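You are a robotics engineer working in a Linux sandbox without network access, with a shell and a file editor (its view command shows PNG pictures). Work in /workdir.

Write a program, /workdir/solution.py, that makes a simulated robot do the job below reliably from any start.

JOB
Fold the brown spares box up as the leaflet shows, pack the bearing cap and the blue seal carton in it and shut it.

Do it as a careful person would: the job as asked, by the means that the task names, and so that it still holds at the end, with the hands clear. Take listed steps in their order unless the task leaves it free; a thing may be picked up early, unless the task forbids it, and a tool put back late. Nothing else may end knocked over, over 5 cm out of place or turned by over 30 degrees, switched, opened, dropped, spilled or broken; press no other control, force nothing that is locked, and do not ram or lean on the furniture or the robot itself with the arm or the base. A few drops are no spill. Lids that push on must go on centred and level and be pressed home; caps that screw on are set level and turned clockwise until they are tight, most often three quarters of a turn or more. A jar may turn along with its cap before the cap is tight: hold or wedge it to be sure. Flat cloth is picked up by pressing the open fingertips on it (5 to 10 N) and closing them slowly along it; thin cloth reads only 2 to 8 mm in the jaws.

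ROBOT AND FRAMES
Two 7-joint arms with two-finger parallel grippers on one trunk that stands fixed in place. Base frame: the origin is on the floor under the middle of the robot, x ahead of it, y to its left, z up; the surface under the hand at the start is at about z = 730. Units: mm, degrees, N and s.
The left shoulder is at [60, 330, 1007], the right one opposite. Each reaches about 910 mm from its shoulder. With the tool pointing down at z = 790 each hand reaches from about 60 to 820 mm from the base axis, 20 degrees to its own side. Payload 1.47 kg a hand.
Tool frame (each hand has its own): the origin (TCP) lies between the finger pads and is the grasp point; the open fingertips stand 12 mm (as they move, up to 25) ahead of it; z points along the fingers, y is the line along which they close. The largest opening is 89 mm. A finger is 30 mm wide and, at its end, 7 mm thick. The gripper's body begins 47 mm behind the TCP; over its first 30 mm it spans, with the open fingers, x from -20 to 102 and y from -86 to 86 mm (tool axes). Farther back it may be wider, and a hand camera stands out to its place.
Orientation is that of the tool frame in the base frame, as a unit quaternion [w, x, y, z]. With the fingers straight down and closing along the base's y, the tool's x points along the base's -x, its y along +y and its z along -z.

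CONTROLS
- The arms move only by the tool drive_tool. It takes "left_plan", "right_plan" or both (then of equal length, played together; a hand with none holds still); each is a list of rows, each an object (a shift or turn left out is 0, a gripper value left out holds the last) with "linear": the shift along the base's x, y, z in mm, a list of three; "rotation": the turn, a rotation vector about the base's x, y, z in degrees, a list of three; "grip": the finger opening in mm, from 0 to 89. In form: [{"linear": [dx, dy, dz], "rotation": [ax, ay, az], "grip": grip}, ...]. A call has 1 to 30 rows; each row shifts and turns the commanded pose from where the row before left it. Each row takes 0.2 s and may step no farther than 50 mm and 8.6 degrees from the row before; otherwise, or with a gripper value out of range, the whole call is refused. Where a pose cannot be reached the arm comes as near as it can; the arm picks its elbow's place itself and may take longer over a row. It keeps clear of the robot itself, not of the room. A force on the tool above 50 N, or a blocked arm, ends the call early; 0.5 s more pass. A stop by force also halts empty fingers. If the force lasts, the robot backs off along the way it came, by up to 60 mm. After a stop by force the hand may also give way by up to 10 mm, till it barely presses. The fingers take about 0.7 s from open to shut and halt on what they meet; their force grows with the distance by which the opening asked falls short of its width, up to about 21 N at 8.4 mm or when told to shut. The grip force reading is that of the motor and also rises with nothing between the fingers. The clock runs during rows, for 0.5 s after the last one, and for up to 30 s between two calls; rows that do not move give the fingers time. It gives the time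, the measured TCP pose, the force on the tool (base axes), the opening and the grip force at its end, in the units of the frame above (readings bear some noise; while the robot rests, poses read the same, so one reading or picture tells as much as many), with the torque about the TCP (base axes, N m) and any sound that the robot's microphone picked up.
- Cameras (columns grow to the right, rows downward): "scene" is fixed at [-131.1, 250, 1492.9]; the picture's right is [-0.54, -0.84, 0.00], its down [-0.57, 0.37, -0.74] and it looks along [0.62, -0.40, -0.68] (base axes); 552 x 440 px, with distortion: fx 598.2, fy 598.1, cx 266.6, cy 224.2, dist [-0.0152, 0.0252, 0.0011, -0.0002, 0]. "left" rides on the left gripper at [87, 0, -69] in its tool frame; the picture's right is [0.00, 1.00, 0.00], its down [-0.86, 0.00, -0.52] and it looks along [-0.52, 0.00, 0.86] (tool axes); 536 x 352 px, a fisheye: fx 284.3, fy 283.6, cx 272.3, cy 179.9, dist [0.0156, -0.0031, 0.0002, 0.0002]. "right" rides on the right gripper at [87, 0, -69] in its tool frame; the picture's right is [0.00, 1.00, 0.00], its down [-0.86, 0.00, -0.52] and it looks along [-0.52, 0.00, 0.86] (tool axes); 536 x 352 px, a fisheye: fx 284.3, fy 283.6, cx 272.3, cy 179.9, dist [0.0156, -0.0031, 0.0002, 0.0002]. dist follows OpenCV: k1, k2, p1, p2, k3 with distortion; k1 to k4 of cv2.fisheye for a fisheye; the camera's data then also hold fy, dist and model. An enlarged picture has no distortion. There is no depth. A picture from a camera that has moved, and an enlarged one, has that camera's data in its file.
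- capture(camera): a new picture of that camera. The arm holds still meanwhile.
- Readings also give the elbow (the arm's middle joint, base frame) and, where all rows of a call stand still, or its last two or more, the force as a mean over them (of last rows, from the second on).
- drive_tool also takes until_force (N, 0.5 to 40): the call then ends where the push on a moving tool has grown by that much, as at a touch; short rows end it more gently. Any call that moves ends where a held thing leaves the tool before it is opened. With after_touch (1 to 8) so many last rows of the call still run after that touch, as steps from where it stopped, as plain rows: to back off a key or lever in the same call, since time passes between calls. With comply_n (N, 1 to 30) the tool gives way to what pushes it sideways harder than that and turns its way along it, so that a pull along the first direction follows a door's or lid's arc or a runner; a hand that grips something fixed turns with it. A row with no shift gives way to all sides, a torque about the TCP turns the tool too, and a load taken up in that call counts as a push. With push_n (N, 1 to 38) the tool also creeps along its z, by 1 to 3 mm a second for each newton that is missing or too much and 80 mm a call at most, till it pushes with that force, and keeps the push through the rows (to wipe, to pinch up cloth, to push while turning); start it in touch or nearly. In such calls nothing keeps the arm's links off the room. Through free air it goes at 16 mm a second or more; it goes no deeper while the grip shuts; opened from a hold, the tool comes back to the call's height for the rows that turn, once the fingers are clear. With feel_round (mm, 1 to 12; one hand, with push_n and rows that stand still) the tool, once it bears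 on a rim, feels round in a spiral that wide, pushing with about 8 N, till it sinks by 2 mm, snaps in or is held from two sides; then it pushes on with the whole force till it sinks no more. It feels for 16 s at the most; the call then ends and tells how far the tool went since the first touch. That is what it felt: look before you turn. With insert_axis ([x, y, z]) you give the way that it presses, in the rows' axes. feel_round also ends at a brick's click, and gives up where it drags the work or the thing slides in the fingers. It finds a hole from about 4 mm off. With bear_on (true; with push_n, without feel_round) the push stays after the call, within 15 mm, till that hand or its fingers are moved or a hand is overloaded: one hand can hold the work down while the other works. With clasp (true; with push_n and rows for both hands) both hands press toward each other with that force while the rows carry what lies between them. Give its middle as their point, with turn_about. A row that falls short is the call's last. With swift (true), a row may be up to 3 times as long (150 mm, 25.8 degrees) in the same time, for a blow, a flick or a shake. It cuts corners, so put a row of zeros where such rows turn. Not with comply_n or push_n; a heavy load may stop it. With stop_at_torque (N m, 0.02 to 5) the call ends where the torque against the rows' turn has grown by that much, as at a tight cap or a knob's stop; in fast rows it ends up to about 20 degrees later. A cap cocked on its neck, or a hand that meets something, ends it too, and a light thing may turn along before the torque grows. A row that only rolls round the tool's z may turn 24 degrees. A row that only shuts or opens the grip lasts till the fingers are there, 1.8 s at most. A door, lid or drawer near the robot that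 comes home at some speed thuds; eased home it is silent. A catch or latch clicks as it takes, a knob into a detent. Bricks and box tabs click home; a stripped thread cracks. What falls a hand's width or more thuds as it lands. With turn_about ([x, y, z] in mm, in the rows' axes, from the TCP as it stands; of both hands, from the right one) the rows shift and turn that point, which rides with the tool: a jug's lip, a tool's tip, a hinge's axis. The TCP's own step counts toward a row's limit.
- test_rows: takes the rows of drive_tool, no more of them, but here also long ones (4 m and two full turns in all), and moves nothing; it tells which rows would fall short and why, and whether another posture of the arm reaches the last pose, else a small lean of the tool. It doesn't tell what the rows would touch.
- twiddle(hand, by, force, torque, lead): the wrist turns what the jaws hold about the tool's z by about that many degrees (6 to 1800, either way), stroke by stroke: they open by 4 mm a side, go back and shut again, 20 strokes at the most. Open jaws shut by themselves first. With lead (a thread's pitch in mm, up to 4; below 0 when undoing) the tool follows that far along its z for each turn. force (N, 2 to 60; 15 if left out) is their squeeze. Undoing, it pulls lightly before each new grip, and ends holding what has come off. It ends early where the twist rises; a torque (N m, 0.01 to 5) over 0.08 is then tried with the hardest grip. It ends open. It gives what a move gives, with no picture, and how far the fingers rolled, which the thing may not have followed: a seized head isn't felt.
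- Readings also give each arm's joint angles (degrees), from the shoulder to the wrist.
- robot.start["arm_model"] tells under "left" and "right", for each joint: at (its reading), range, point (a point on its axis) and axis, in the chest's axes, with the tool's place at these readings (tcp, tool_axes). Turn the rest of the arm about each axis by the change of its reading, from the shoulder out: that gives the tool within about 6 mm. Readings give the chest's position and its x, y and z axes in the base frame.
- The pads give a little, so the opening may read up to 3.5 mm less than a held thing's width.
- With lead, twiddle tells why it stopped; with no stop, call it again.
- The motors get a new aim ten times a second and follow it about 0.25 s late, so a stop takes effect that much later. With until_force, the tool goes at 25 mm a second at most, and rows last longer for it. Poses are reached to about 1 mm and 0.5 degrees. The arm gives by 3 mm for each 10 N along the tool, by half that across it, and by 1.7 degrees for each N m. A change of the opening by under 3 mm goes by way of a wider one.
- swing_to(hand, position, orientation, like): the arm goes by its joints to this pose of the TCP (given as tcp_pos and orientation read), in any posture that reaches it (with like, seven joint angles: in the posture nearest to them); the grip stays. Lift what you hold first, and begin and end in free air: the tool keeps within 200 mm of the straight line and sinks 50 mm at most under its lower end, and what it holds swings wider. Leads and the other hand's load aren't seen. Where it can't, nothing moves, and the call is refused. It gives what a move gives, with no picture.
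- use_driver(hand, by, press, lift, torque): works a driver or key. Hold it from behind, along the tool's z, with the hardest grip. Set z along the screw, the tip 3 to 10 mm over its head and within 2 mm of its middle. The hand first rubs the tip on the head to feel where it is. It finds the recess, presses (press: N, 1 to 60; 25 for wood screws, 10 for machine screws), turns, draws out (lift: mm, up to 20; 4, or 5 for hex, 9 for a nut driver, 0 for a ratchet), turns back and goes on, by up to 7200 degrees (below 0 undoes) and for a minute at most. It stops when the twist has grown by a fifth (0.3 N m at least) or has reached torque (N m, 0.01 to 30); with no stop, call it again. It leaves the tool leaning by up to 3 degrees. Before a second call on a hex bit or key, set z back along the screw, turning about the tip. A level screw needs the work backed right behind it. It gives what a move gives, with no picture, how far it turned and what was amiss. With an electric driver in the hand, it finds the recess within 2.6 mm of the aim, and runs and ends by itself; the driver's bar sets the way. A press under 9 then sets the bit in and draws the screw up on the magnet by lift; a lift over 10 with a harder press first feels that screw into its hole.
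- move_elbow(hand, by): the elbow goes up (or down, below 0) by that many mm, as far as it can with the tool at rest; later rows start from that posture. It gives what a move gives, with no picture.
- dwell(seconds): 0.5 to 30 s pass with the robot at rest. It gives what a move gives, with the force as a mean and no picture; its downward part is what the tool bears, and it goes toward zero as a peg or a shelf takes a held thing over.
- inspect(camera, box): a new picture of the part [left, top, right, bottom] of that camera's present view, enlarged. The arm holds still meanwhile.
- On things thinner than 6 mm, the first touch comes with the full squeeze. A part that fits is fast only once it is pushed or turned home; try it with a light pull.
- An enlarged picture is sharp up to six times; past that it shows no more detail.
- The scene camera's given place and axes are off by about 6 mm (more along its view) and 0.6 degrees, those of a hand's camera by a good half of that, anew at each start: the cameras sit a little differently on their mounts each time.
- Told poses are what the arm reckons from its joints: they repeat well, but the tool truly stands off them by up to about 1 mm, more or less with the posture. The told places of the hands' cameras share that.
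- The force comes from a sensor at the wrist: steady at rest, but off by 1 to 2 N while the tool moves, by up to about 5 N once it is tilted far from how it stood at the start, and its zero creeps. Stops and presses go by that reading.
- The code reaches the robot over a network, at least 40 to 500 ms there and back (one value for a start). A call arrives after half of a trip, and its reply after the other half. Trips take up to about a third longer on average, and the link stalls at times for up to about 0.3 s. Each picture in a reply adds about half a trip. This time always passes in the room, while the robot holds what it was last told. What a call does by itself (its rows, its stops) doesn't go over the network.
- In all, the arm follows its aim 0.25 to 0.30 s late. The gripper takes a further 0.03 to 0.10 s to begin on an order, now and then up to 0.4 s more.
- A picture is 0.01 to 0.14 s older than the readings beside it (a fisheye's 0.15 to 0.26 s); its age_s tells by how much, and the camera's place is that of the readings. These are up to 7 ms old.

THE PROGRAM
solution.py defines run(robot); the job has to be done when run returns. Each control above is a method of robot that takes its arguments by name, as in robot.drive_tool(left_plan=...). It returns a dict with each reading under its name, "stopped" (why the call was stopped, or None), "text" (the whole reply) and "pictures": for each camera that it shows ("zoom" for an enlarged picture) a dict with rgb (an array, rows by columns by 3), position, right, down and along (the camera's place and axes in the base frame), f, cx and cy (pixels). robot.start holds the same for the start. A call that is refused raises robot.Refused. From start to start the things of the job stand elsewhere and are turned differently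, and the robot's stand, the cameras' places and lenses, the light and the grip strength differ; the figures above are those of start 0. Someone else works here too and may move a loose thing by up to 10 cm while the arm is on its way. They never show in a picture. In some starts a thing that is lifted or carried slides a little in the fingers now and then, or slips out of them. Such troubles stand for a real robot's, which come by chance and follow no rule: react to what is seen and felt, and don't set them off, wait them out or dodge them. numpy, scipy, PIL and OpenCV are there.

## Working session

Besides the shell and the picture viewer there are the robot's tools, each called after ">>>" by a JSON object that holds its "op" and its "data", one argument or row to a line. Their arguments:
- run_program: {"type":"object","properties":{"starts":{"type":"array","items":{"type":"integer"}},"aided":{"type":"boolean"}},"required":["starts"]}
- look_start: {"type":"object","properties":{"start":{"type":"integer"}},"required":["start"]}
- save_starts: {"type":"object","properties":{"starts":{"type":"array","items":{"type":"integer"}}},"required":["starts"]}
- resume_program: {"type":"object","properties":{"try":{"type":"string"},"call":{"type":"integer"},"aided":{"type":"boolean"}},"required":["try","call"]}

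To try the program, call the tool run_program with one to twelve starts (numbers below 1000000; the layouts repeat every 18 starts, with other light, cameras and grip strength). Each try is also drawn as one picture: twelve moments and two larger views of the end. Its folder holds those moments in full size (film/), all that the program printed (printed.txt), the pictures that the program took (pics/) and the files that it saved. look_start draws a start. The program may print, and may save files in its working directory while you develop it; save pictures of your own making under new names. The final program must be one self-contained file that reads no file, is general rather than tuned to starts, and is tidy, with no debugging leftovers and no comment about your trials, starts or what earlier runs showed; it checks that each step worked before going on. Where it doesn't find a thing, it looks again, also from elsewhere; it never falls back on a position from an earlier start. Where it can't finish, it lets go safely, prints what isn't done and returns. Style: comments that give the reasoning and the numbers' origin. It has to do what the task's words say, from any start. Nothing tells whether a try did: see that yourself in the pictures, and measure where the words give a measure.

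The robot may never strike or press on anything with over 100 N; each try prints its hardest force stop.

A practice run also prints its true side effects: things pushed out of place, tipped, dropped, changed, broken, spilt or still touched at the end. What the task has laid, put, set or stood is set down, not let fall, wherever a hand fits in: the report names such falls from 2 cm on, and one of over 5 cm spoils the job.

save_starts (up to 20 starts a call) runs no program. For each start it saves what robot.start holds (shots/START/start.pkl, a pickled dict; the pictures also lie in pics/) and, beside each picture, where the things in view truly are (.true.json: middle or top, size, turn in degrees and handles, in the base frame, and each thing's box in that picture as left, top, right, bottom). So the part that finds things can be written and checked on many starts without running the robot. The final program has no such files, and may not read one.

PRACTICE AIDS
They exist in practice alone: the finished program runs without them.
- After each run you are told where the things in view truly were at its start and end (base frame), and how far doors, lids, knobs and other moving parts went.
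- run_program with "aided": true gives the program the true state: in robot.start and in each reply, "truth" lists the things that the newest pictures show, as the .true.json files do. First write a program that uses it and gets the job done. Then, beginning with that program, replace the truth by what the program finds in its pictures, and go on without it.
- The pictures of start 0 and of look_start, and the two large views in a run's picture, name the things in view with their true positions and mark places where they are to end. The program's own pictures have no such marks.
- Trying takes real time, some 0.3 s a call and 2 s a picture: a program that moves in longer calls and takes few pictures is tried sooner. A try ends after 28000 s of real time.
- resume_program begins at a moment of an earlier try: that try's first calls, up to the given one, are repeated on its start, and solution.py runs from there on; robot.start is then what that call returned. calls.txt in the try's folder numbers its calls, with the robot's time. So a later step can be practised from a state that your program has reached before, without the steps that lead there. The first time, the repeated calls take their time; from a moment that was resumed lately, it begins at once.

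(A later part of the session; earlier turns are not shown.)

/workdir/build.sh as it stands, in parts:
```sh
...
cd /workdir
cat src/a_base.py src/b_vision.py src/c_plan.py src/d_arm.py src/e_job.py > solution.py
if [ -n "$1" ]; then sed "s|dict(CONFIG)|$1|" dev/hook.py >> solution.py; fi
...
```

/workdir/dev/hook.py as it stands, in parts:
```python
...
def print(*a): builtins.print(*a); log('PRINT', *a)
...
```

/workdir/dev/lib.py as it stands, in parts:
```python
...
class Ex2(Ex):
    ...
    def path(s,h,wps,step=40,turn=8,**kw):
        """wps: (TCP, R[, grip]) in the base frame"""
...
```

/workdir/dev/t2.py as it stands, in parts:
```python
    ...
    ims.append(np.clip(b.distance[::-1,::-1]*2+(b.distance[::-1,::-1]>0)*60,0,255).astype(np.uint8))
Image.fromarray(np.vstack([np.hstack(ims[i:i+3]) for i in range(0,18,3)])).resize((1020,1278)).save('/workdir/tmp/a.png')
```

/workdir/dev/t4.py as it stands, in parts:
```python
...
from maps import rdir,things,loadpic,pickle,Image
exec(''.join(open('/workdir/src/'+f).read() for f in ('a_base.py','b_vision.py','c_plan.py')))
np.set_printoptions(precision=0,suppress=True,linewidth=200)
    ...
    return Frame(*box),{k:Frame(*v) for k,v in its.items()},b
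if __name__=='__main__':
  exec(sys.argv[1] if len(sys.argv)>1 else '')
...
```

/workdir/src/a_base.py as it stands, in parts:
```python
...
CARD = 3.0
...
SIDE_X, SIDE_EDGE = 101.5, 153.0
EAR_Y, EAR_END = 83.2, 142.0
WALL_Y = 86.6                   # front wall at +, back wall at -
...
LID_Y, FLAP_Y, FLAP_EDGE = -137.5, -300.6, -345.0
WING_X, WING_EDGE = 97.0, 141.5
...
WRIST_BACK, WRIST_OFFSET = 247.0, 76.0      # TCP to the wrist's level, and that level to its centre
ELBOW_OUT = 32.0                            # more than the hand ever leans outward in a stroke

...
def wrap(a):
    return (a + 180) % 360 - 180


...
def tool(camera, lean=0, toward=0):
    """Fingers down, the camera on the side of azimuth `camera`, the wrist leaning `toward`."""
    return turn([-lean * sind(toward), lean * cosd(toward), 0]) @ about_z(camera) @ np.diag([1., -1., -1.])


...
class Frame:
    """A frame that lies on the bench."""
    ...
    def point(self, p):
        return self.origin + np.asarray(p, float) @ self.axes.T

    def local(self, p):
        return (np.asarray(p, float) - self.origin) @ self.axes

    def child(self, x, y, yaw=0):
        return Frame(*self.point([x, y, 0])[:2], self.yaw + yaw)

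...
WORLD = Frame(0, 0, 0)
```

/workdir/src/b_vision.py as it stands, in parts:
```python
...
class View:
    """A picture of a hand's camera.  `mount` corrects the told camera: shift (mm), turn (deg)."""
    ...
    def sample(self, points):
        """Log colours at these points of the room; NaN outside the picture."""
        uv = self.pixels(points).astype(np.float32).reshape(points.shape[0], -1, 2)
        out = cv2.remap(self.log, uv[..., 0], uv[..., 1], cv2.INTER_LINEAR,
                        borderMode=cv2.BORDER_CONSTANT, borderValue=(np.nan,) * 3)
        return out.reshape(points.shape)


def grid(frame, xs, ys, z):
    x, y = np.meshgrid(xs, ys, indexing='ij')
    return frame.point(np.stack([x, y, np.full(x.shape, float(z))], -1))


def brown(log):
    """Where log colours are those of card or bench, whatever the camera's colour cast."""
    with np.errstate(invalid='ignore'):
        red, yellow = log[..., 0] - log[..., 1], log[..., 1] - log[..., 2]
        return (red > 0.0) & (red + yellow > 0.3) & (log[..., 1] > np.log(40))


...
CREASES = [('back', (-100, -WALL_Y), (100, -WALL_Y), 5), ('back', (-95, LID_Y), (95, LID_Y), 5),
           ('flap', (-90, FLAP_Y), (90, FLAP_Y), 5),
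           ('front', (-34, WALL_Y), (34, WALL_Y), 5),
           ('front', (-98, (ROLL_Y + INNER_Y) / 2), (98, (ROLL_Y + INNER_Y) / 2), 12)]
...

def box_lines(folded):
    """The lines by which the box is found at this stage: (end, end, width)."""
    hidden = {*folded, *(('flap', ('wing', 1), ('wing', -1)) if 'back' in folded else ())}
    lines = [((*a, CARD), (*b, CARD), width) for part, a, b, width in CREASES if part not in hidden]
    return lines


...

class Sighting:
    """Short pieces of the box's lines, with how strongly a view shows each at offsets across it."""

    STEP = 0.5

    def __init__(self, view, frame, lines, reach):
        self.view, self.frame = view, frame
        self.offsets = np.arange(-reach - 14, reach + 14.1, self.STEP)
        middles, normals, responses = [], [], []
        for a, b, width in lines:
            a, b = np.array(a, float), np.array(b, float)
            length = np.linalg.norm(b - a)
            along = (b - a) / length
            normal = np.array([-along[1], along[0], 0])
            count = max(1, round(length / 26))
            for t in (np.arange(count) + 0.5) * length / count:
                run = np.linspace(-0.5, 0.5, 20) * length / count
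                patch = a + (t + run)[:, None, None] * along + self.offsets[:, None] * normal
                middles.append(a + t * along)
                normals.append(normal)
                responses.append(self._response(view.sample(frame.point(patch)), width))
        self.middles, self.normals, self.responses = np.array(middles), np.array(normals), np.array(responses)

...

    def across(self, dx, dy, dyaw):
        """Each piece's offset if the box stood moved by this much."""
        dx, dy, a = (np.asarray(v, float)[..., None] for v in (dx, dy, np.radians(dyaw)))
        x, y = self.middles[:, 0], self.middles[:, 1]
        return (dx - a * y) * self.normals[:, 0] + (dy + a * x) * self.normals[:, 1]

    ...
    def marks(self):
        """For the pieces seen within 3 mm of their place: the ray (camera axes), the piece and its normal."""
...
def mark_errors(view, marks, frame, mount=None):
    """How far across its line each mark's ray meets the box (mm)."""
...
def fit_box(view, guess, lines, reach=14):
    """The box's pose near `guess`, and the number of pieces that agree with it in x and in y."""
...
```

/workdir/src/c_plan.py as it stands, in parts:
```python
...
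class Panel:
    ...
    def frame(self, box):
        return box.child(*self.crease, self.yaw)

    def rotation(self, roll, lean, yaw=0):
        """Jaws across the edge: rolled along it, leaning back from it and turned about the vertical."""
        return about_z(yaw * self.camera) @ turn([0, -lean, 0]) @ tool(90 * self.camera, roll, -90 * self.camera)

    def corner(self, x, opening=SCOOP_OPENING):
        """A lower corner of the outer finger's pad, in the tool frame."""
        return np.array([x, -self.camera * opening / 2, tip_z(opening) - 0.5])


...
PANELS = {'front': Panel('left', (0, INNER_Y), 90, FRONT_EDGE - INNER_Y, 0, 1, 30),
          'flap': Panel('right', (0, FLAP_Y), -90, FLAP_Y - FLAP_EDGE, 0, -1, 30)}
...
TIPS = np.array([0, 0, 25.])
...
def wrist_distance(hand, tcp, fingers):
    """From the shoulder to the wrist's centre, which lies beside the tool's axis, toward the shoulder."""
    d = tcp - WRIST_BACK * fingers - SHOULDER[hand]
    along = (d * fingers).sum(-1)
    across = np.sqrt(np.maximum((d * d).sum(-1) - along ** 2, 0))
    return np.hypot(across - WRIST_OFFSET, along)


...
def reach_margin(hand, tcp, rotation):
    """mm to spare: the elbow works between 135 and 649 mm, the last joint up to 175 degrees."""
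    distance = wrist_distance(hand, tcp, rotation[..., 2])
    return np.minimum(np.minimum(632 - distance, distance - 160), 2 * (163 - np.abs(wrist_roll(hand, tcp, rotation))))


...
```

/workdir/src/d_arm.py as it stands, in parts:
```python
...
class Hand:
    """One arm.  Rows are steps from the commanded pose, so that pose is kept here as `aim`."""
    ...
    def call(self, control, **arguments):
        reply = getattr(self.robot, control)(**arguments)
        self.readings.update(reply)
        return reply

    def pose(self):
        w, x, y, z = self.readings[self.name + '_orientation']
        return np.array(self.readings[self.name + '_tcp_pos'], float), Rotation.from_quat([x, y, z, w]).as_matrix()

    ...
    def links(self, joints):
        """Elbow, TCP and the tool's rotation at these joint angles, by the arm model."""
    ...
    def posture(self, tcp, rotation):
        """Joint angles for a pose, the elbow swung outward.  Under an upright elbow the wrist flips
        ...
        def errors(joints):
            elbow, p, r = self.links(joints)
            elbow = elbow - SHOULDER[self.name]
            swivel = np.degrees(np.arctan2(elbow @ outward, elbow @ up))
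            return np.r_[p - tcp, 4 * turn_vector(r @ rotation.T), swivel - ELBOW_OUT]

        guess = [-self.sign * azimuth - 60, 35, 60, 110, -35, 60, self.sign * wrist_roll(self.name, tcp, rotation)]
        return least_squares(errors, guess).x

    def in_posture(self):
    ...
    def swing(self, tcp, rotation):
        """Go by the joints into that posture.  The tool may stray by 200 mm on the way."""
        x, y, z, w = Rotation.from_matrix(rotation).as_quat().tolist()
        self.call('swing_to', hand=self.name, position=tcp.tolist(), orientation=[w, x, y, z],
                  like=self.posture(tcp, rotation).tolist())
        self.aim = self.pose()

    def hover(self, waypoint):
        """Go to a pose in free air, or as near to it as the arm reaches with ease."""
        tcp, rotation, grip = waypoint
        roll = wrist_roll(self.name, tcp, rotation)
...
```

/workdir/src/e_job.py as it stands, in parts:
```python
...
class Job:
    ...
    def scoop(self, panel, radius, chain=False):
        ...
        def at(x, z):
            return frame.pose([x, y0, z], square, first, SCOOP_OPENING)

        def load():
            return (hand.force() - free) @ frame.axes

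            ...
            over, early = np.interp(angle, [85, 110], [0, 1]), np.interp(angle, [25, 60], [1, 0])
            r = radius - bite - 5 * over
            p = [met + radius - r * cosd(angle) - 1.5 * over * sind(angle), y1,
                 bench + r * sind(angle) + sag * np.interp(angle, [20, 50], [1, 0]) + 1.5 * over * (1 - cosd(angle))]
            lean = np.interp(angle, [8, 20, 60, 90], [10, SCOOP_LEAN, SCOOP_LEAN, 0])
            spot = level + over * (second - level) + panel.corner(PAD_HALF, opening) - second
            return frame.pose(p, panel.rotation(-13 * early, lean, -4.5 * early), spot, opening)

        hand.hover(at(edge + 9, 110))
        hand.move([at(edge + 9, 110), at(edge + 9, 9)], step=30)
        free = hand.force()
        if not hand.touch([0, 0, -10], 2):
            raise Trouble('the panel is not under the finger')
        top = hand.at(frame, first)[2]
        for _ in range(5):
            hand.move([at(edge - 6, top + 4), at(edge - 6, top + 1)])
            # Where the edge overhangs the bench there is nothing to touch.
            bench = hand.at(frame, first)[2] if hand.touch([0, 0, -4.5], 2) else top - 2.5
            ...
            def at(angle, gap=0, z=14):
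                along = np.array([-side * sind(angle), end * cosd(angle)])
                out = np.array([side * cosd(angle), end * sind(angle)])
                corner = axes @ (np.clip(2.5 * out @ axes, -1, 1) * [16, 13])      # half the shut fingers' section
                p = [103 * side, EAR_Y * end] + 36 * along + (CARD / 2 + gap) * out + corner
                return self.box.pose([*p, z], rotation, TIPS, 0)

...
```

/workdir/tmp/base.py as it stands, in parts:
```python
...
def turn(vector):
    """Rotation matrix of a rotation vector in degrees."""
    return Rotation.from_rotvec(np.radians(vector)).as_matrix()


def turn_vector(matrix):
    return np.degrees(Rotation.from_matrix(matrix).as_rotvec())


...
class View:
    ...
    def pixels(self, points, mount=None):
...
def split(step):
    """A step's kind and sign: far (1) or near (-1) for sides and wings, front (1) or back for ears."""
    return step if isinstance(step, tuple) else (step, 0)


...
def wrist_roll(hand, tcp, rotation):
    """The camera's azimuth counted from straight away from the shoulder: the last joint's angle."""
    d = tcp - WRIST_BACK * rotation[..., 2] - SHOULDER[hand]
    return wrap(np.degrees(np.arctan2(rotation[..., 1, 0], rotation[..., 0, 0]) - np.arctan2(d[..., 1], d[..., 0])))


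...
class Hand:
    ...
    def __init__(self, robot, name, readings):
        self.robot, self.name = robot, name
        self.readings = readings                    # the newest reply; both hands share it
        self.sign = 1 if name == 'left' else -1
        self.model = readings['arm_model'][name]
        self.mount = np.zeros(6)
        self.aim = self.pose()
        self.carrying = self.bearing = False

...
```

View /workdir/runs/050_start13/film.png

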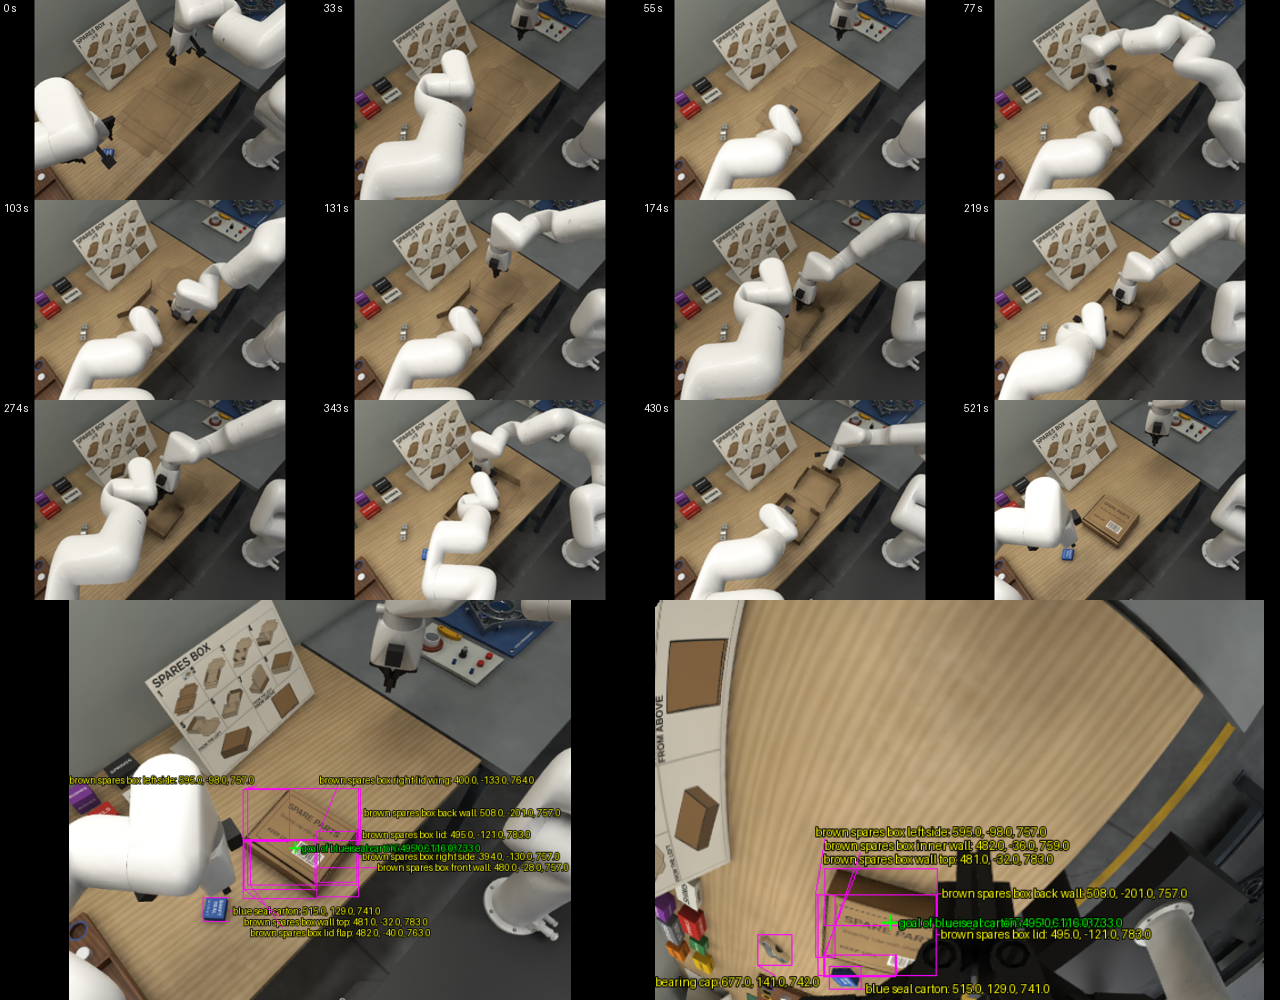

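```bash
cd /workdir
cat src/a_base.py src/b_vision.py src/c_plan.py src/d_arm.py > tmp/base.py && python3 - <<'E'
import sys,pickle,time; sys.path.insert(0,'/workdir/tmp')
from base import *
np.set_printoptions(precision=0, suppress=True, linewidth=200)
R=pickle.load(open('/workdir/shots/0/start.pkl','rb'))
L,H=Hand(None,'left',R),Hand(None,'right',R)
def dev(h,q0,q1):
    P=[h.links(q0+(q1-q0)*t) for t in np.linspace(0,1,11)]; tips=np.array([p+r@TIPS for e,p,r in P])
    d=tips-np.linspace(tips[0],tips[-1],11); k=np.argmax(np.linalg.norm(d,axis=1)); return d[k]
def hov(b,st):
    p=PANELS[st]; return p.frame(b).pose([-p.length+9,p.along-15*p.camera,110],p.rotation(5,3.2,4.5),p.corner(-15))[:2]
b=Frame(513.8,-35.9,-4.4); q=H.posture(*hov(b,('wing',-1))); print(q)
print('from look',dev(H,np.array([-97,18,101,130,-22,55,102.]),q),'in place',dev(H,np.array([-102,-4,116,159,-6,18,120.]),q))
for b in (Frame(486,-166,-24),Frame(407,-27,17),Frame(455,-150,6),Frame(414,-180,9),Frame(540,-262,6)):
  for st,y in ((('side',-1),-150),(('wing',-1),-290),(('side',1),-150),(('wing',1),-290),('flap',-290)):
    q0=H.posture(*b.pose([0,y,150],tool(-80),TIPS)[:2]); q=H.posture(*hov(b,st)); print(np.array(list(b)),st,q0,q,dev(H,q0,q))
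E
```

```text
[-101.   35.  115.  149.  -46.   57.  147.]
from look [-5.  2. -7.] in place [-15.  32.  -2.]
[ 486. -166.  -24.] ('side', -1) [-109.   34.  117.  142.  -35.   61.  136.] [-77.  33. 110. 145. -43.  60. 183.] [ 7.  4. -1.]
[ 486. -166.  -24.] ('wing', -1) [-143.   39.  128.  149.  -34.   62.  114.] [-140.   52.  137.  167.  -43.   64.  152.] [1. 7. 0.]
[ 486. -166.  -24.] ('side', 1) [-109.   34.  117.  142.  -35.   61.  136.] [-43.  35.  62. 108. -36.  65. 144.] [2. 4. 9.]
[ 486. -166.  -24.] ('wing', 1) [-143.   39.  128.  149.  -34.   62.  114.] [-91.  31.  86. 129. -40.  61. 128.] [0. 6. 1.]
[ 486. -166.  -24.] flap [-143.   39.  128.  149.  -34.   62.  114.] [-147.   39.  122.  157.  -42.   48.   38.] [ 1. -2. -1.]
[407. -27.  17.] ('side', -1) [-72.  31. 101. 131. -35.  61. 112.] [-69.  35. 114. 149. -46.  58. 157.] [ 1.  8. -1.]
[407. -27.  17.] ('wing', -1) [-88.  30.  98. 129. -35.  61.  93.] [-111.   38.  121.  154.  -47.   55.  123.] [-1.  2. -2.]
[407. -27.  17.] ('side', 1) [-72.  31. 101. 131. -35.  61. 112.] [-11.  37.  55. 100. -37.  67. 125.] [ 7. -0. 10.]
[407. -27.  17.] ('wing', 1) [-88.  30.  98. 129. -35.  61.  93.] [-41.  34.  62. 109. -40.  63. 108.] [ 3. -1.  5.]
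[407. -27.  17.] flap [-88.  30.  98. 129. -35.  61.  93.] [-88.  30.  90. 135. -37.  47.  16.] [ 1. -0. -1.]
[ 455. -150.    6.] ('side', -1) [-94.  31. 104. 133. -35.  61. 105.] [-96.  38. 122. 154. -46.  58. 150.] [ 2.  9. -1.]
[ 455. -150.    6.] ('wing', -1) [-103.   30.   96.  127.  -35.   61.   86.] [-131.   37.  120.  154.  -47.   53.  114.] [-0.  0. -2.]
[ 455. -150.    6.] ('side', 1) [-94.  31. 104. 133. -35.  61. 105.] [-33.  36.  60. 106. -38.  65. 122.] [ 6. -2.  8.]
[ 455. -150.    6.] ('wing', 1) [-103.   30.   96.  127.  -35.   61.   86.] [-58.  34.  63. 110. -41.  63. 103.] [ 2. -2.  4.]
[ 455. -150.    6.] flap [-103.   30.   96.  127.  -35.   61.   86.] [-102.   30.   87.  133.  -36.   47.    8.] [ 1. -0. -1.]
[ 414. -180.    9.] ('side', -1) [-109.   33.  114.  139.  -35.   61.   99.] [-112.   46.  133.  163.  -45.   60.  143.] [-1. 11. -1.]
[ 414. -180.    9.] ('wing', -1) [-113.   31.  101.  131.  -35.   61.   79.] [-144.   40.  125.  158.  -47.   53.  103.] [-1. -0. -2.]
[ 414. -180.    9.] ('side', 1) [-109.   33.  114.  139.  -35.   61.   99.] [-47.  32.  70. 117. -40.  63. 120.] [ 4. -1.  4.]
[ 414. -180.    9.] ('wing', 1) [-113.   31.  101.  131.  -35.   61.   79.] [-69.  32.  70. 117. -42.  61.  99.] [ 2. -2.  3.]
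[ 414. -180.    9.] flap [-113.   31.  101.  131.  -35.   61.   79.] [-112.   30.   92.  136.  -36.   47.    0.] [ 1. -0. -1.]
[ 540. -262.    6.] ('side', -1) [-76.  31.  76. 114. -34.  63.  89.] [-102.   33.  107.  145.  -47.   54.  128.] [ 4.  5. -1.]
[ 540. -262.    6.] ('wing', -1) [-73.  34.  61. 100. -33.  66.  72.] [-107.   30.   88.  133.  -46.   51.   99.] [ 2. -6.  2.]
[ 540. -262.    6.] ('side', 1) [-76.  31.  76. 114. -34.  63.  89.] [-31.  42.  48.  89. -38.  69. 106.] [ 7. -6.  7.]
[ 540. -262.    6.] ('wing', 1) [-73.  34.  61. 100. -33.  66.  72.] [-44.  45.  44.  82. -38.  69.  87.] [ 3. -4.  3.]
[ 540. -262.    6.] flap [-73.  34.  61. 100. -33.  66.  72.] [-75.  36.  57. 106. -31.  54.  -7.] [ 1.  0. -0.]
```

```bash
cd /workdir && cat > dev/t5.py <<'E'
import sys,pickle,time; sys.path.insert(0,'/workdir/tmp')
import base
from base import *
np.set_printoptions(precision=0, suppress=True, linewidth=200)
R=pickle.load(open('/workdir/shots/0/start.pkl','rb'))
L,H=Hand(None,'left',R),Hand(None,'right',R)
LO,HI=np.array(R['arm_model']['right']['range']).T
def dls(h,q,tcp,rot,n=12):
    _,p0,r0=h.links(q); tv=turn_vector(rot@r0.T)
    for t in np.linspace(0,1,n+1)[1:]:
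        g=p0+t*(tcp-p0); gr=turn(tv*t)@r0
        f=lambda q:(lambda e,p,r:np.r_[p-g,4*turn_vector(r@gr.T)])(*h.links(q))
        for _ in range(2):
            e=f(q); J=np.array([(f(q+d*.01)-e)/.01 for d in np.eye(7)]).T
            d=-np.linalg.pinv(J)@e; lim=(q+d>HI-1)|(q+d<LO+1)
            if lim.any(): J[:,lim]=0; d=-np.linalg.pinv(J)@e
            q=q+d
    return q
if __name__=='__main__':
  box=Frame(486,-166,-24); p=PANELS['side',-1]; f=p.frame(box); q=np.array([-34,-31,67,148,30,51,120.])
  for roll,lean,x in ((5,3,-55),(-13,6,-50),(-13,20,-45),(0,20,-25),(0,0,0),(0,0,40)):
    q=dls(H,q,*f.pose([x,p.along,110],p.rotation(roll,lean),p.corner(0))[:2]); print(q)
  q=dls(H,np.array([-97,18,101,130,-22,55,102.]),*PANELS['wing',-1].frame(Frame(513.8,-35.9,-4.4)).pose([-50,-27,0],p.rotation(5,3,4.5),p.corner(-15))[:2]); print(q)
  for out in (20,32,45):
   base.ELBOW_OUT=out
   for b in (Frame(486,-166,-24),Frame(473,-141,-6),Frame(407,-27,17),Frame(520,-34,-5),Frame(468,-192,15),Frame(486,-330,-3)):
    f=p.frame(b); w=f.pose([-45,p.along,110],p.rotation(5,3),p.corner(0))[:2]; q=H.posture(*w); o=[f'roll {wrist_roll("right",*w):.0f}',str(q)]
    q[6]=min(q[6],173)
    for roll,lean,x,z in ((5,3,-55,0),(-13,6,-50,8),(-13,20,-45,20),(0,20,-25,42),(0,0,0,50),(0,0,40,20),(0,20,-25,42),(0,20,-25,110)):
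        q=dls(H,q,*f.pose([x,p.along,z],p.rotation(roll,lean),p.corner(0))[:2]); o.append(str(q[4:]))
    print(out,np.array(list(b)),' '.join(' '.join(o).split()).replace('[ ','[').replace('.',''))
E
python3 dev/t5.py
```

```text
[-35. -31.  68. 148.  30.  52. 123.]
[-19. -34.  52. 160.  51.  38. 105.]
[-13. -42.  59. 166.  55.  27. 109.]
[-29. -44.  70. 156.  40.  38. 120.]
[-50. -23.  73. 143.  31.  48. 114.]
[-65. -17.  83. 138.  23.  46. 115.]
[-97.  -8. 109. 160.   7.  16. 104.]
20 [ 486. -166.  -24.] roll -147 [-87 22 119 146 -32 52 170] [19 24 134] [59 3 94] [61 -14 102] [-511 -1538 -22] [-511 -1538 -8] [-511 -1538 -7] [-511 -1538 -24] [-511 -1538 -24]
20 [ 473. -141.   -6.] roll -128 [-96 25 126 150 -34 51 152] [6 20 125] [58 8 72] [144 -4 -11] [142 -23 -5] [175 -39 -52] [175 -39 -55] [150 -21 -14] [153 -34 -21]
20 [407. -27.  17.] roll -119 [-81 24 126 150 -34 50 144] [8 18 115] [56 12 64] [122 -1 2] [132 -15 1] [108 -5 25] [237 7 -95] [237 25 -102] [237 36 -108]
20 [520. -34.  -5.] roll -136 [-39 19 81 131 -31 52 158] [-52 42 173] [-60 16 171] [-49 -9 174] [-37 17 167] [6 36 124] [9 35 119] [-34 16 165] [-33 30 162]
20 [ 468. -192.   15.] roll -91 [-122 29 135 157 -35 47 116] [-19 14 105] [36 18 49] [28 -1 47] [-13 -1 95] [-0 30 87] [7 27 83] [-13 -1 95] [-12 21 94]
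20 [ 486. -330.   -3.] roll -90 [-142 30 136 158 -35 48 115] [-22 14 106] [22 16 57] [15 -1 55] [-54 3 123] [-5 30 90] [28 30 66] [-58 4 126] [-48 30 118]
32 [ 486. -166.  -24.] roll -147 [-76 33 109 145 -43 59 179] [-36 28 174] [-32 -1 162] [-2 -11 152] [-1 15 153] [-9 31 143] [-29 31 154] [-26 16 172] [-0 30 150]
32 [ 473. -141.   -6.] roll -128 [-83 35 115 149 -45 58 161] [-53 32 168] [-62 10 161] [-37 -17 149] [-41 10 162] [-0 31 120] [-4 27 120] [-48 11 166] [-24 26 146]
32 [407. -27.  17.] roll -119 [-68 35 114 149 -46 57 153] [-55 31 160] [-61 14 149] [-41 -16 139] [-46 7 155] [-0 31 112] [-0 28 110] [-51 8 159] [-28 24 139]
32 [520. -34.  -5.] roll -136 [-41 30 86 129 -43 59 166] [-52 42 173] [-60 17 172] [-49 -9 174] [-37 17 167] [6 36 124] [9 35 119] [-34 16 165] [-33 30 162]
32 [ 468. -192.   15.] roll -91 [-108 38 122 155 -47 55 125] [-50 21 127] [-49 22 108] [-60 2 110] [-68 7 135] [-27 34 107] [-38 34 115] [-65 6 133] [-54 32 123]
32 [ 486. -330.   -3.] roll -90 [-128 39 123 156 -47 55 124] [-49 20 125] [-48 23 107] [-60 3 108] [-68 7 134] [-27 33 106] [-37 33 114] [-65 6 131] [-53 33 121]
45 [ 486. -166.  -24.] roll -147 [-69 46 105 144 -53 68 186] [-35 28 174] [-31 -1 162] [-25 -11 169] [-22 16 169] [-4 31 140] [-20 29 148] [-26 16 172] [-0 30 150]
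45 [ 473. -141.   -6.] roll -128 [-75 47 109 148 -55 68 169] [-63 39 174] [-76 19 170] [-31 -17 144] [-38 9 159] [-1 31 120] [-6 27 121] [-46 11 165] [-22 26 145]
45 [407. -27.  17.] roll -119 [-60 47 109 148 -56 67 160] [-73 50 171] [-82 35 161] [-107 47 173] [-107 96 174] [-88 101 166] [-93 98 161] [-107 95 174] [-93 101 174]
45 [520. -34.  -5.] roll -136 [-42 43 90 128 -54 68 173] [-53 43 174] [-62 17 173] [-49 -9 174] [-37 17 167] [6 36 124] [9 35 119] [-34 16 165] [-33 30 162]
45 [ 468. -192.   15.] roll -91 [-99 50 115 154 -57 65 133] [-77 45 144] [-71 40 123] [-88 28 127] [-89 35 146] [-60 53 130] [-64 52 132] [-88 32 146] [-69 46 133]
45 [ 486. -330.   -3.] roll -90 [-119 50 115 155 -57 65 132] [-77 44 143] [-71 40 122] [-87 28 125] [-89 35 144] [-60 53 129] [-64 51 131] [-88 32 144] [-68 46 131]
```

```bash
cd /workdir
python3 - <<'E'
s=open('src/d_arm.py').read()
s=s.replace("""            return np.r_[p - tcp, 4 * turn_vector(r @ rotation.T), swivel - ELBOW_OUT]

        guess = [-self.sign * azimuth - 60, 35, 60, 110, -35, 60, self.sign * wrist_roll(self.name, tcp, rotation)]
        return least_squares(errors, guess).x
""","""            return np.r_[p - tcp, 4 * turn_vector(r @ rotation.T), 0.2 * (swivel - ELBOW_OUT)]

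        low, high = (np.array(self.model['range']) + [10, -10]).T
        guess = [-self.sign * azimuth - 60, 35, 60, 110, -35, 60, self.sign * wrist_roll(self.name, tcp, rotation)]
        return least_squares(errors, np.clip(guess, low + 1, high - 1), bounds=(low, high)).x
""")
s=s.replace("""        self.call('swing_to', hand=self.name, position=tcp.tolist(), orientation=[w, x, y, z],
                  like=self.posture(tcp, rotation).tolist())
        self.aim = self.pose()
""","""        try:
            self.call('swing_to', hand=self.name, position=tcp.tolist(), orientation=[w, x, y, z],
                      like=self.posture(tcp, rotation).tolist())
            self.aim = self.pose()
        except self.robot.Refused:
            self.hover((tcp, rotation, None))
""")
open('src/d_arm.py','w').write(s)
a=open('src/a_base.py').read(); a=a.replace("ELBOW_OUT = 32.0","ELBOW_OUT = 35.0"); open('src/a_base.py','w').write(a)
e=open('src/e_job.py').read()
e=e.replace("        hand.hover(at(edge + 9, 110))\n","        hand.swing(*at(edge + 9, 110)[:2])\n")
open('src/e_job.py','w').write(e)
c=open('src/c_plan.py').read()
c=c.replace('''    """mm to spare: the elbow works between 135 and 649 mm, the last joint up to 175 degrees."""
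    distance = wrist_distance(hand, tcp, rotation[..., 2])
    return np.minimum(np.minimum(632 - distance, distance - 160), 2 * (163 - np.abs(wrist_roll(hand, tcp, rotation))))
''','''    """mm to spare: the elbow works between 135 and 649 mm, the last joint up to 175 degrees.  Near
    the body the outward elbow uses up 30 of those."""
    distance = wrist_distance(hand, tcp, rotation[..., 2])
    roll = np.interp(distance, [230, 330], [135, 163]) - np.abs(wrist_roll(hand, tcp, rotation))
    return np.minimum(np.minimum(632 - distance, distance - 160), 2 * roll)
''')
open('src/c_plan.py','w').write(c)
E
python3 dev/t4.py | cut -d']' -f4- ; cat > dev/looks.py <<'E'
import sys,glob,pickle
exec(''.join(open('/workdir/src/'+f).read() for f in ('a_base.py','b_vision.py','c_plan.py')))
np.set_printoptions(precision=1,suppress=True,linewidth=200)
def looks(pat,by=None):
    for f in sorted(glob.glob(f'/workdir/runs/{pat}/look_*.pkl')):
        d=pickle.load(open(f,'rb')); d['file']=f[14:].replace('/look',''); d['view']=View(d['picture'],d['mount'])
        if by is None or by in d['by']: yield d
def err(f,t): return np.r_[t.local(f.origin)[:2],wrap(f.yaw-t.yaw)]
def sheet(ims,cols,name='/workdir/tmp/a.png'):
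    ims=ims+[ims[0]*0]*(-len(ims)%cols); cv2.imwrite(name,np.vstack([np.hstack(ims[i:i+cols]) for i in range(0,len(ims),cols)])[...,::-1])
E
python3 - <<'E'
exec(open('/workdir/dev/looks.py').read())
L=[d for d in looks('048_start13','locate')]
print([(d['file'],d['hand'],len(d['folded'])) for d in L])
sheet([d['picture']['rgb'] for d in L[2:]][-8:],2)
E
```

```text
 s1:22 >[468. -192. 15.] s-:20 e-:20 e1:40 fr:30 >[452. -152. 6.] fl:26 w1:26 w-:24 ba:29
 s1:7 >[548. -45. 3.] s-:9 e-:29 e1:11 fr:51 fl:47 w1:22 w-:30 ba:65
 s-:9 >[539. -262. 6.] s1:24 e-:44 >[499. -262. 24.] e1:-4 >[531. -182. 24.] fr:27 >[515. -132. -6.] fl:15 w1:15 >[507. -152. 6.] w-:-6 ba:20
 s1:24 s-:20 e-:24 e1:40 fr:53 fl:9 >[447. -103. 9.] w1:24 w-:24 ba:29
 s1:20 >[474. -127. 9.] s-:24 e-:47 e1:54 fr:27 fl:26 w1:26 w-:26 ba:30
 s1:74 >[478. -121. 3.] s-:25 e-:61 e1:26 fr:66 fl:38 w1:38 w-:28 ba:44
 s1:46 >[473. -141. -6.] s-:8 e-:12 e1:6 >[473. -161. -21.] fr:35 fl:33 w1:33 >[473. -141. 3.] w-:25 ba:40
 s1:34 >[475. -177. 9.] s-:15 e-:17 e1:26 fr:17 >[427. -157. 9.] fl:16 w1:16 w-:16 ba:18
 s1:30 s-:5 e-:30 >[409. -290. 15.] e1:15 fr:15 >[441. -170. 6.] fl:18 w1:18 w-:18 ba:26
 s1:51 >[465. -4. 9.] s-:28 e-:71 e1:28 fr:54 fl:40 w1:40 w-:40 ba:47
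 s-:42 s1:21 e-:20 e1:53 fr:63 fl:27 >[431. -3. 12.] w1:24 w-:25 ba:35
 s1:11 s-:11 e-:11 e1:17 fr:63 fl:13 >[399. 113. 12.] w1:27 w-:26 ba:34
 s-:38 >[479. -210. 15.] s1:20 e-:20 e1:21 fr:29 >[455. -150. 6.] fl:26 w1:26 w-:26 ba:30
 s1:46 s-:26 e-:46 e1:6 fr:46 >[476. -134. 9.] fl:24 w1:24 w-:24 ba:29
 s1:47 s-:17 e-:62 >[477. -136. 3.] e1:30 fr:46 fl:27 w1:27 w-:27 ba:42
 s1:42 >[479. -143. 0.] s-:16 e-:44 e1:16 fr:23 fl:23 w1:15 w-:19 ba:48
 s-:22 s1:15 e-:38 e1:22 fr:24 fl:69 w1:30 w-:16 ba:80
 s1:2 >[486. -330. -3.] s-:16 e-:14 >[414. -180. 9.] e1:12 fr:30 fl:12 w1:12 w-:12 ba:14
[('048_start13_0037.pkl', 'right', 0), ('048_start13_0056.pkl', 'right', 1), ('048_start13_0072.pkl', 'right', 2), ('048_start13_0094.pkl', 'left', 3), ('048_start13_0106.pkl', 'left', 4), ('048_start13_0147.pkl', 'right', 5), ('048_start13_0162.pkl', 'right', 5), ('048_start13_0177.pkl', 'right', 6), ('048_start13_0192.pkl', 'right', 7), ('048_start13_0217.pkl', 'right', 8), ('048_start13_0234.pkl', 'left', 9)]
```

View /workdir/tmp/a.png

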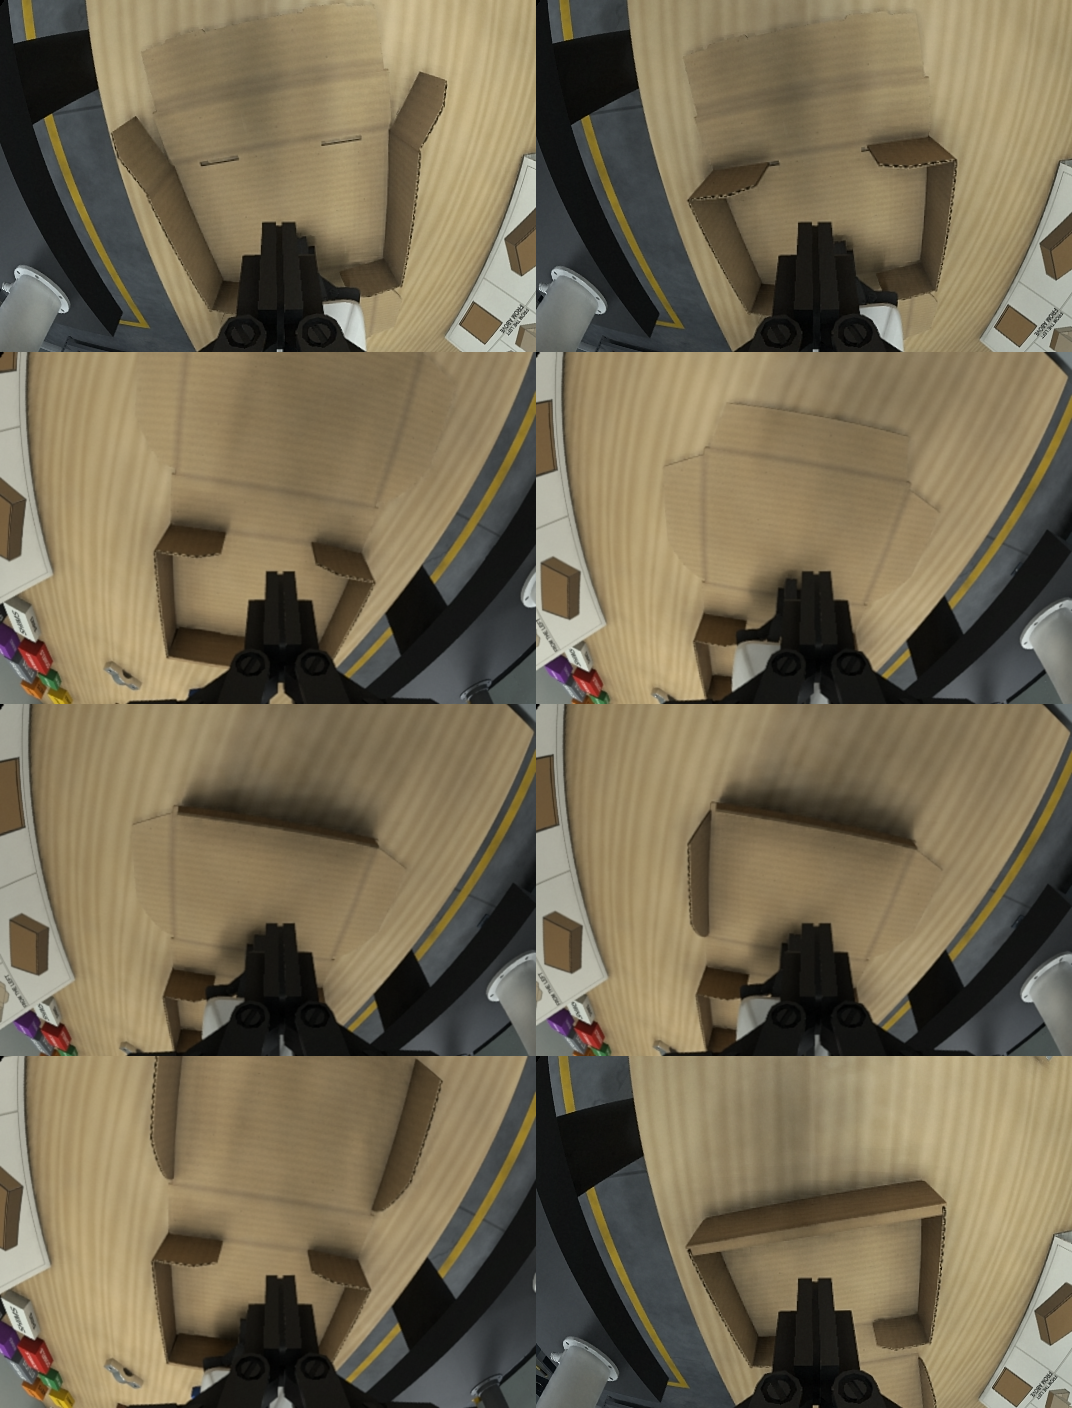

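```bash
cd /workdir && python3 - <<'E'
s=open('src/b_vision.py').read()
a=s.index("def box_lines(folded)"); b=s.index("class Sighting")
s=s[:a]+'''# A standing panel is darker than what lies flat, and its foot stays put however far it leans.
# Each entry: the part whose folding raises it, the foot's two ends and the panel's thickness.
FEET = [('front', (-95, 83.4), (95, 83.4), 9.6), ('flap', (-88, FLAP_Y), (88, FLAP_Y), CARD)]
for _s in (1, -1):
    FEET += [(('side', _s), (_s * SIDE_X, -72), (_s * SIDE_X, 72), CARD),
             (('wing', _s), (_s * WING_X, -275), (_s * WING_X, -155), CARD),
             ('front', (_s * 66, -EAR_Y), (_s * 96, -EAR_Y), CARD)]


def box_lines(folded):
    """The lines on the bench by which the box is found at this stage: (end, end, width, is a foot)."""
    lines = ([(a, b, width, False) for part, a, b, width in CREASES if part not in folded]
             + [(a, b, width, True) for part, a, b, width in FEET if part in folded])
    return [line for line in lines if 'back' not in folded or line[0][1] > -WALL_Y]


def search_box(views, lines, middle, half, yaws):
    """Coarse pose of the box within `half` of a place: the best match of its lines in top views."""
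    step, best = 2.0, (-np.inf, None)
    line = np.arange(-half - 360, half + 360, step)
    tops = []
    for view in views:
        log = view.sample(grid(WORLD, middle.x + line, middle.y + line, CARD))
        known = ndimage.binary_erosion(brown(log), iterations=3)
        tops.append((np.nan_to_num(log.mean(-1)), known.astype(np.float32), view.camera()[0]))
    for yaw in yaws:
        frame = Frame(middle.x, middle.y, yaw)
        warp = cv2.getRotationMatrix2D((len(line) / 2,) * 2, -yaw, 1)
        maps, count = np.zeros((2, 2, len(line), len(line)), np.float32), 0     # crease or foot, and its axis
        for grey, known, camera in tops:
            grey, known = (cv2.warpAffine(a, warp, a.shape) for a in (grey, known))
            count = count + known
            for axis in (0, 1):
                smooth = cv2.blur(cv2.GaussianBlur(grey, (0, 0), 1.0), (5, 1) if axis == 0 else (1, 5))
                before, after = np.roll(smooth, 4, axis), np.roll(smooth, -4, axis)
                away = np.expand_dims(np.sign(line - frame.local(camera)[axis]), 1 - axis)
                maps[0, axis] += known * np.clip((before + after) / 2 - smooth - np.abs(before - after) / 4, -0.06, 0.06)
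                maps[1, axis] += known * np.clip(away * (np.roll(smooth, 1, axis) - np.roll(smooth, -1, axis)) / 3, -0.06, 0.06)
        maps /= np.maximum(count, 1)
        score = 0
        for a, b, _, foot in lines:
            n, axis = int(np.hypot(b[0] - a[0], b[1] - a[1]) / step), int(a[0] != b[0])
            total = cv2.boxFilter(maps[int(foot), axis], -1, (n, 1) if axis == 0 else (1, n), normalize=False)
            score = score + np.roll(total, [-int(round((p + q) / 2 / step)) for p, q in zip(a, b)], (0, 1))
        score[np.hypot(*np.meshgrid(line, line)) > half] = -np.inf
        i, j = np.unravel_index(np.argmax(score), score.shape)
        if score[i, j] > best[0]:
            best = (score[i, j], frame.child(line[i], line[j]))
    return best


'''+s[b:]
a=s.index("        for a, b, width in lines:\n            a, b = np.array(a, float)"); b=s.index("    def across(self")
s=s[:a]+'''        for a, b, width, foot in lines:
            a, b = np.array([*a, CARD]), np.array([*b, CARD])
            length = np.linalg.norm(b - a)
            along = (b - a) / length
            normal = np.array([-along[1], along[0], 0])
            normal *= np.copysign(1, (a - frame.local(view.camera()[0])) @ normal)      # away from the camera
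            a -= foot * width / 2 * normal
            count = max(1, round(length / 26))
            for t in (np.arange(count) + 0.5) * length / count:
                run = np.linspace(-0.5, 0.5, 20) * length / count
                patch = a + (t + run)[:, None, None] * along + self.offsets[:, None] * normal
                middles.append(a + t * along)
                normals.append(normal)
                responses.append(self._response(view.sample(frame.point(patch)), width, foot))
        self.middles, self.normals, self.responses = np.array(middles), np.array(normals), np.array(responses)

    def _response(self, log, width, foot):
        """Depth of a dark line of this width, or for a foot the step to dark, which is 3 times as strong."""
        grey = np.nan_to_num(log.mean(-1)).mean(0)
        gap = round((1.5 if foot else width / 2 + 3.5) / self.STEP)
        smooth = ndimage.gaussian_filter1d(grey, (0.7 if foot else width / 4) / self.STEP)
        before, after = np.roll(smooth, gap), np.roll(smooth, -gap)
        strength = (before - after) / 3 if foot else (before + after) / 2 - smooth - np.abs(before - after) / 4
        clear = ndimage.minimum_filter1d(brown(log).mean(0) > 0.6, 2 * gap + 5, mode='constant')
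        return np.where(clear, strength, 0)

'''+s[b:]
open('src/b_vision.py','w').write(s)
E
cat > dev/t6.py <<'E'
exec(open('/workdir/dev/looks.py').read())
import collections,time
res=collections.defaultdict(list); st=collections.defaultdict(list); rng=np.random.default_rng(0)
for pat in sys.argv[1:]:
  for d in looks(pat,'locate'):
    if not d['true']: continue
    t=Frame(*d['true']); L=box_lines(d['folded']); v=d['view']
    for l in L:
        m=Sighting(v,t,[l],3).marks()
        if len(m[0]): res[(l[3],l[0],d['hand'])]+=list(mark_errors(v,m,t))
    f,n=fit_box(v,t.child(*rng.uniform(-8,8,2),rng.uniform(-2,2)),L)
    st[(len(d['folded']),d['hand'],d['held'])].append((d['file'],err(f,t),n))
for k in sorted(res): print(k,len(res[k]),np.round(np.median(res[k]),1),np.round(np.std(res[k]),1))
for k in sorted(st,key=str):
    E=np.array([e for _,e,_ in st[k]]); N=np.array([n for _,_,n in st[k]])
    print(k,len(E),'mean',E.mean(0),'max',np.abs(E).max(0),'n min',N.min(0),'med',np.median(N,0),[(f,e) for f,e,n in st[k] if np.abs(e).max()>2.5][:3])
E
python3 dev/t6.py '048*' '05[01]*' '041_start9' '041_start13'
```

```text
(False, (-110, -83.2), 'right') 28 -0.0 0.6
(False, (-110, 83.2), 'right') 18 1.0 0.8
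(False, (-101.5, -78), 'right') 75 0.5 0.7
(False, (-100, -86.6), 'left') 12 -0.0 0.8
(False, (-100, -86.6), 'right') 216 0.5 0.8
(False, (-98, 141.10000000000002), 'left') 80 -0.0 1.1
(False, (-98, 141.10000000000002), 'right') 47 0.0 1.5
(False, (-97.0, -294), 'right') 277 0.5 0.5
(False, (-95, -137.5), 'right') 301 -0.0 0.7
(False, (-90, -300.6), 'left') 1 -0.5 0.0
(False, (-90, -300.6), 'right') 42 0.5 0.6
(False, (-81, 86.6), 'left') 5 0.5 0.7
(False, (-34, 86.6), 'left') 30 -0.5 0.4
(False, (-34, 86.6), 'right') 15 -0.0 1.0
(False, (81, 86.6), 'left') 5 0.0 0.4
(False, (81, 86.6), 'right') 23 0.6 0.9
(False, (97.0, -294), 'left') 47 -1.0 0.7
(False, (97.0, -294), 'right') 179 -1.0 0.6
(False, (101.5, -78), 'right') 54 -0.5 0.7
(False, (110, -83.2), 'right') 18 1.5 0.6
(False, (110, 83.2), 'right') 18 -0.0 0.7
(True, (-101.5, -72), 'left') 94 1.0 1.3
(True, (-101.5, -72), 'right') 99 0.5 0.7
(True, (-97.0, -275), 'right') 30 0.5 1.2
(True, (-95, 83.4), 'left') 49 -0.0 1.0
(True, (-95, 83.4), 'right') 30 0.5 1.3
(True, (-88, -300.6), 'right') 43 -0.0 0.8
(True, (-66, -83.2), 'right') 9 -0.5 1.2
(True, (66, -83.2), 'left') 6 0.0 1.0
(True, (66, -83.2), 'right') 23 0.5 1.1
(True, (97.0, -275), 'right') 78 -0.5 0.6
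(True, (101.5, -72), 'left') 108 -0.0 0.9
(True, (101.5, -72), 'right') 221 -0.0 0.8
(0, 'right', 'base front') 6 mean [-0.6  0.2  0. ] max [1.2 0.9 0.2] n min [20. 23.] med [20.  25.5] []
(1, 'right', 'base front') 8 mean [-0.7  0.3 -0. ] max [1.2 1.2 0.1] n min [19. 20.] med [20.5 21.5] []
(1, 'right', None) 3 mean [-1.1  0.3  0. ] max [1.5 0.5 0.1] n min [21. 21.] med [21. 21.] []
(2, 'right', 'base front') 5 mean [-0.3  0.1 -0. ] max [0.9 0.9 0.1] n min [17. 17.] med [20. 18.] []
(3, 'left', 'base back') 5 mean [-0.7  0.1 -0. ] max [1.2 0.6 0.2] n min [11. 12.] med [12. 13.] []
(3, 'right', None) 1 mean [-1.  -0.1  0.1] max [1.  0.1 0.1] n min [19. 14.] med [19. 14.] []
(4, 'left', 'base back') 5 mean [-0.3  0.4 -0.1] max [1.  1.  0.4] n min [10.  9.] med [14. 12.] []
(4, 'right', None) 1 mean [-0.5  0.  -0.1] max [0.5 0.  0.1] n min [19. 11.] med [19. 11.] []
(5, 'right', 'lid') 6 mean [-0.2  0.4 -0.1] max [1.1 1.  0.2] n min [16. 10.] med [16. 11.] []
(5, 'right', None) 2 mean [ 0.1 -0.7 -0.1] max [0.3 0.8 0.1] n min [19. 14.] med [19. 14.] []
(6, 'right', 'lid') 7 mean [-0.2 -0.1 -0.1] max [2.3 0.9 0.3] n min [13.  3.] med [15.  5.] []
(7, 'right', 'lid') 10 mean [-0.2  0.8 -0.1] max [0.9 7.4 0.2] n min [14.  4.] med [15.   5.5] [('051_start16_0189.pkl', array([-0.2,  7.4, -0.2]))]
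(7, 'right', None) 1 mean [-1.1  0.3 -0. ] max [1.1 0.3 0. ] n min [19. 11.] med [19. 11.] []
(8, 'right', 'base middle') 6 mean [-0.3 -0.2 -0.1] max [0.9 1.  0.2] n min [ 9. 11.] med [18.5 12. ] []
(9, 'left', None) 10 mean [ 0.   2.9 -0.2] max [0.9 7.9 0.8] n min [4. 5.] med [9.5 7. ] [('048_start16_0251.pkl', array([ 0.7,  5.9, -0.4])), ('041_start9_0247.pkl', array([-0.3,  7.2, -0.2])), ('041_start9_0269.pkl', array([-0.9,  7.9, -0.2]))]
```

```bash
cd /workdir && python3 - <<'E'
exec(open('/workdir/dev/looks.py').read())
L=[d for p in ('048*','05[01]*','041_start9') for d in looks(p,'locate') if len(d['folded'])==9 or d['file'].startswith('051_start16_0189')]
ims=[]
for d in L[:6]:
    t=Frame(*d['true']); v=d['view']; im=cv2.resize(d['picture']['rgb'],None,fx=1,fy=1).copy()
    for a,b,w,foot in box_lines(d['folded']):
        for p in v.pixels(t.point(np.linspace([*a,3],[*b,3],3))): cv2.circle(im,tuple(np.rint(p).astype(int)),1,(0,255,0) if foot else (255,0,0),-1)
    ims.append(im); print(d['file'])
    if len(d['folded'])==9:
        g=v.sample(grid(t,np.arange(-60,60,2),np.arange(40,112,2),3)).mean((0,2)); print(np.round((g-g[-1])*100).astype(int))
sheet(ims,2)
E
```

```text
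048_start13_0234.pkl
[ -4  -3  -5  -9 -12 -17 -13 -13 -15 -17 -31 -64 -61 -56 -60 -61 -63 -65 -67 -70 -74 -79 -84 -89 -71 -51 -47 -39 -30 -23 -17 -11  -6  -3  -1   0]
048_start16_0251.pkl
[  2   1   0  -3  -4  -4  -4  -3  -4  -6 -10 -42 -62 -55 -56 -60 -60 -64 -66 -70 -73 -79 -84 -90 -80 -52 -48 -39 -31 -24 -19 -13  -8  -5  -2   0]
050_start13_0238.pkl
[ -1  -1  -2  -6  -9 -16 -12 -12 -14 -16 -27 -64 -62 -56 -61 -62 -63 -65 -68 -71 -74 -80 -84 -89 -79 -55 -51 -42 -34 -27 -20 -14  -8  -4  -1   0]
051_start16_0189.pkl
051_start16_0233.pkl
[  6   5   4   1  -1  -3  -3  -2  -3  -6 -11 -47 -63 -56 -58 -61 -61 -65 -68 -70 -73 -78 -83 -88 -78 -53 -48 -39 -31 -23 -18 -13  -8  -5  -2   0]
041_start9_0247.pkl
[   5    6    6    4    2   -3  -10   -8   -9  -11  -16  -54  -82  -74  -74  -79  -80  -84  -84  -89  -93 -100 -106 -112 -108  -75  -69  -60  -50  -40  -31  -22  -15   -8   -3    0]
```

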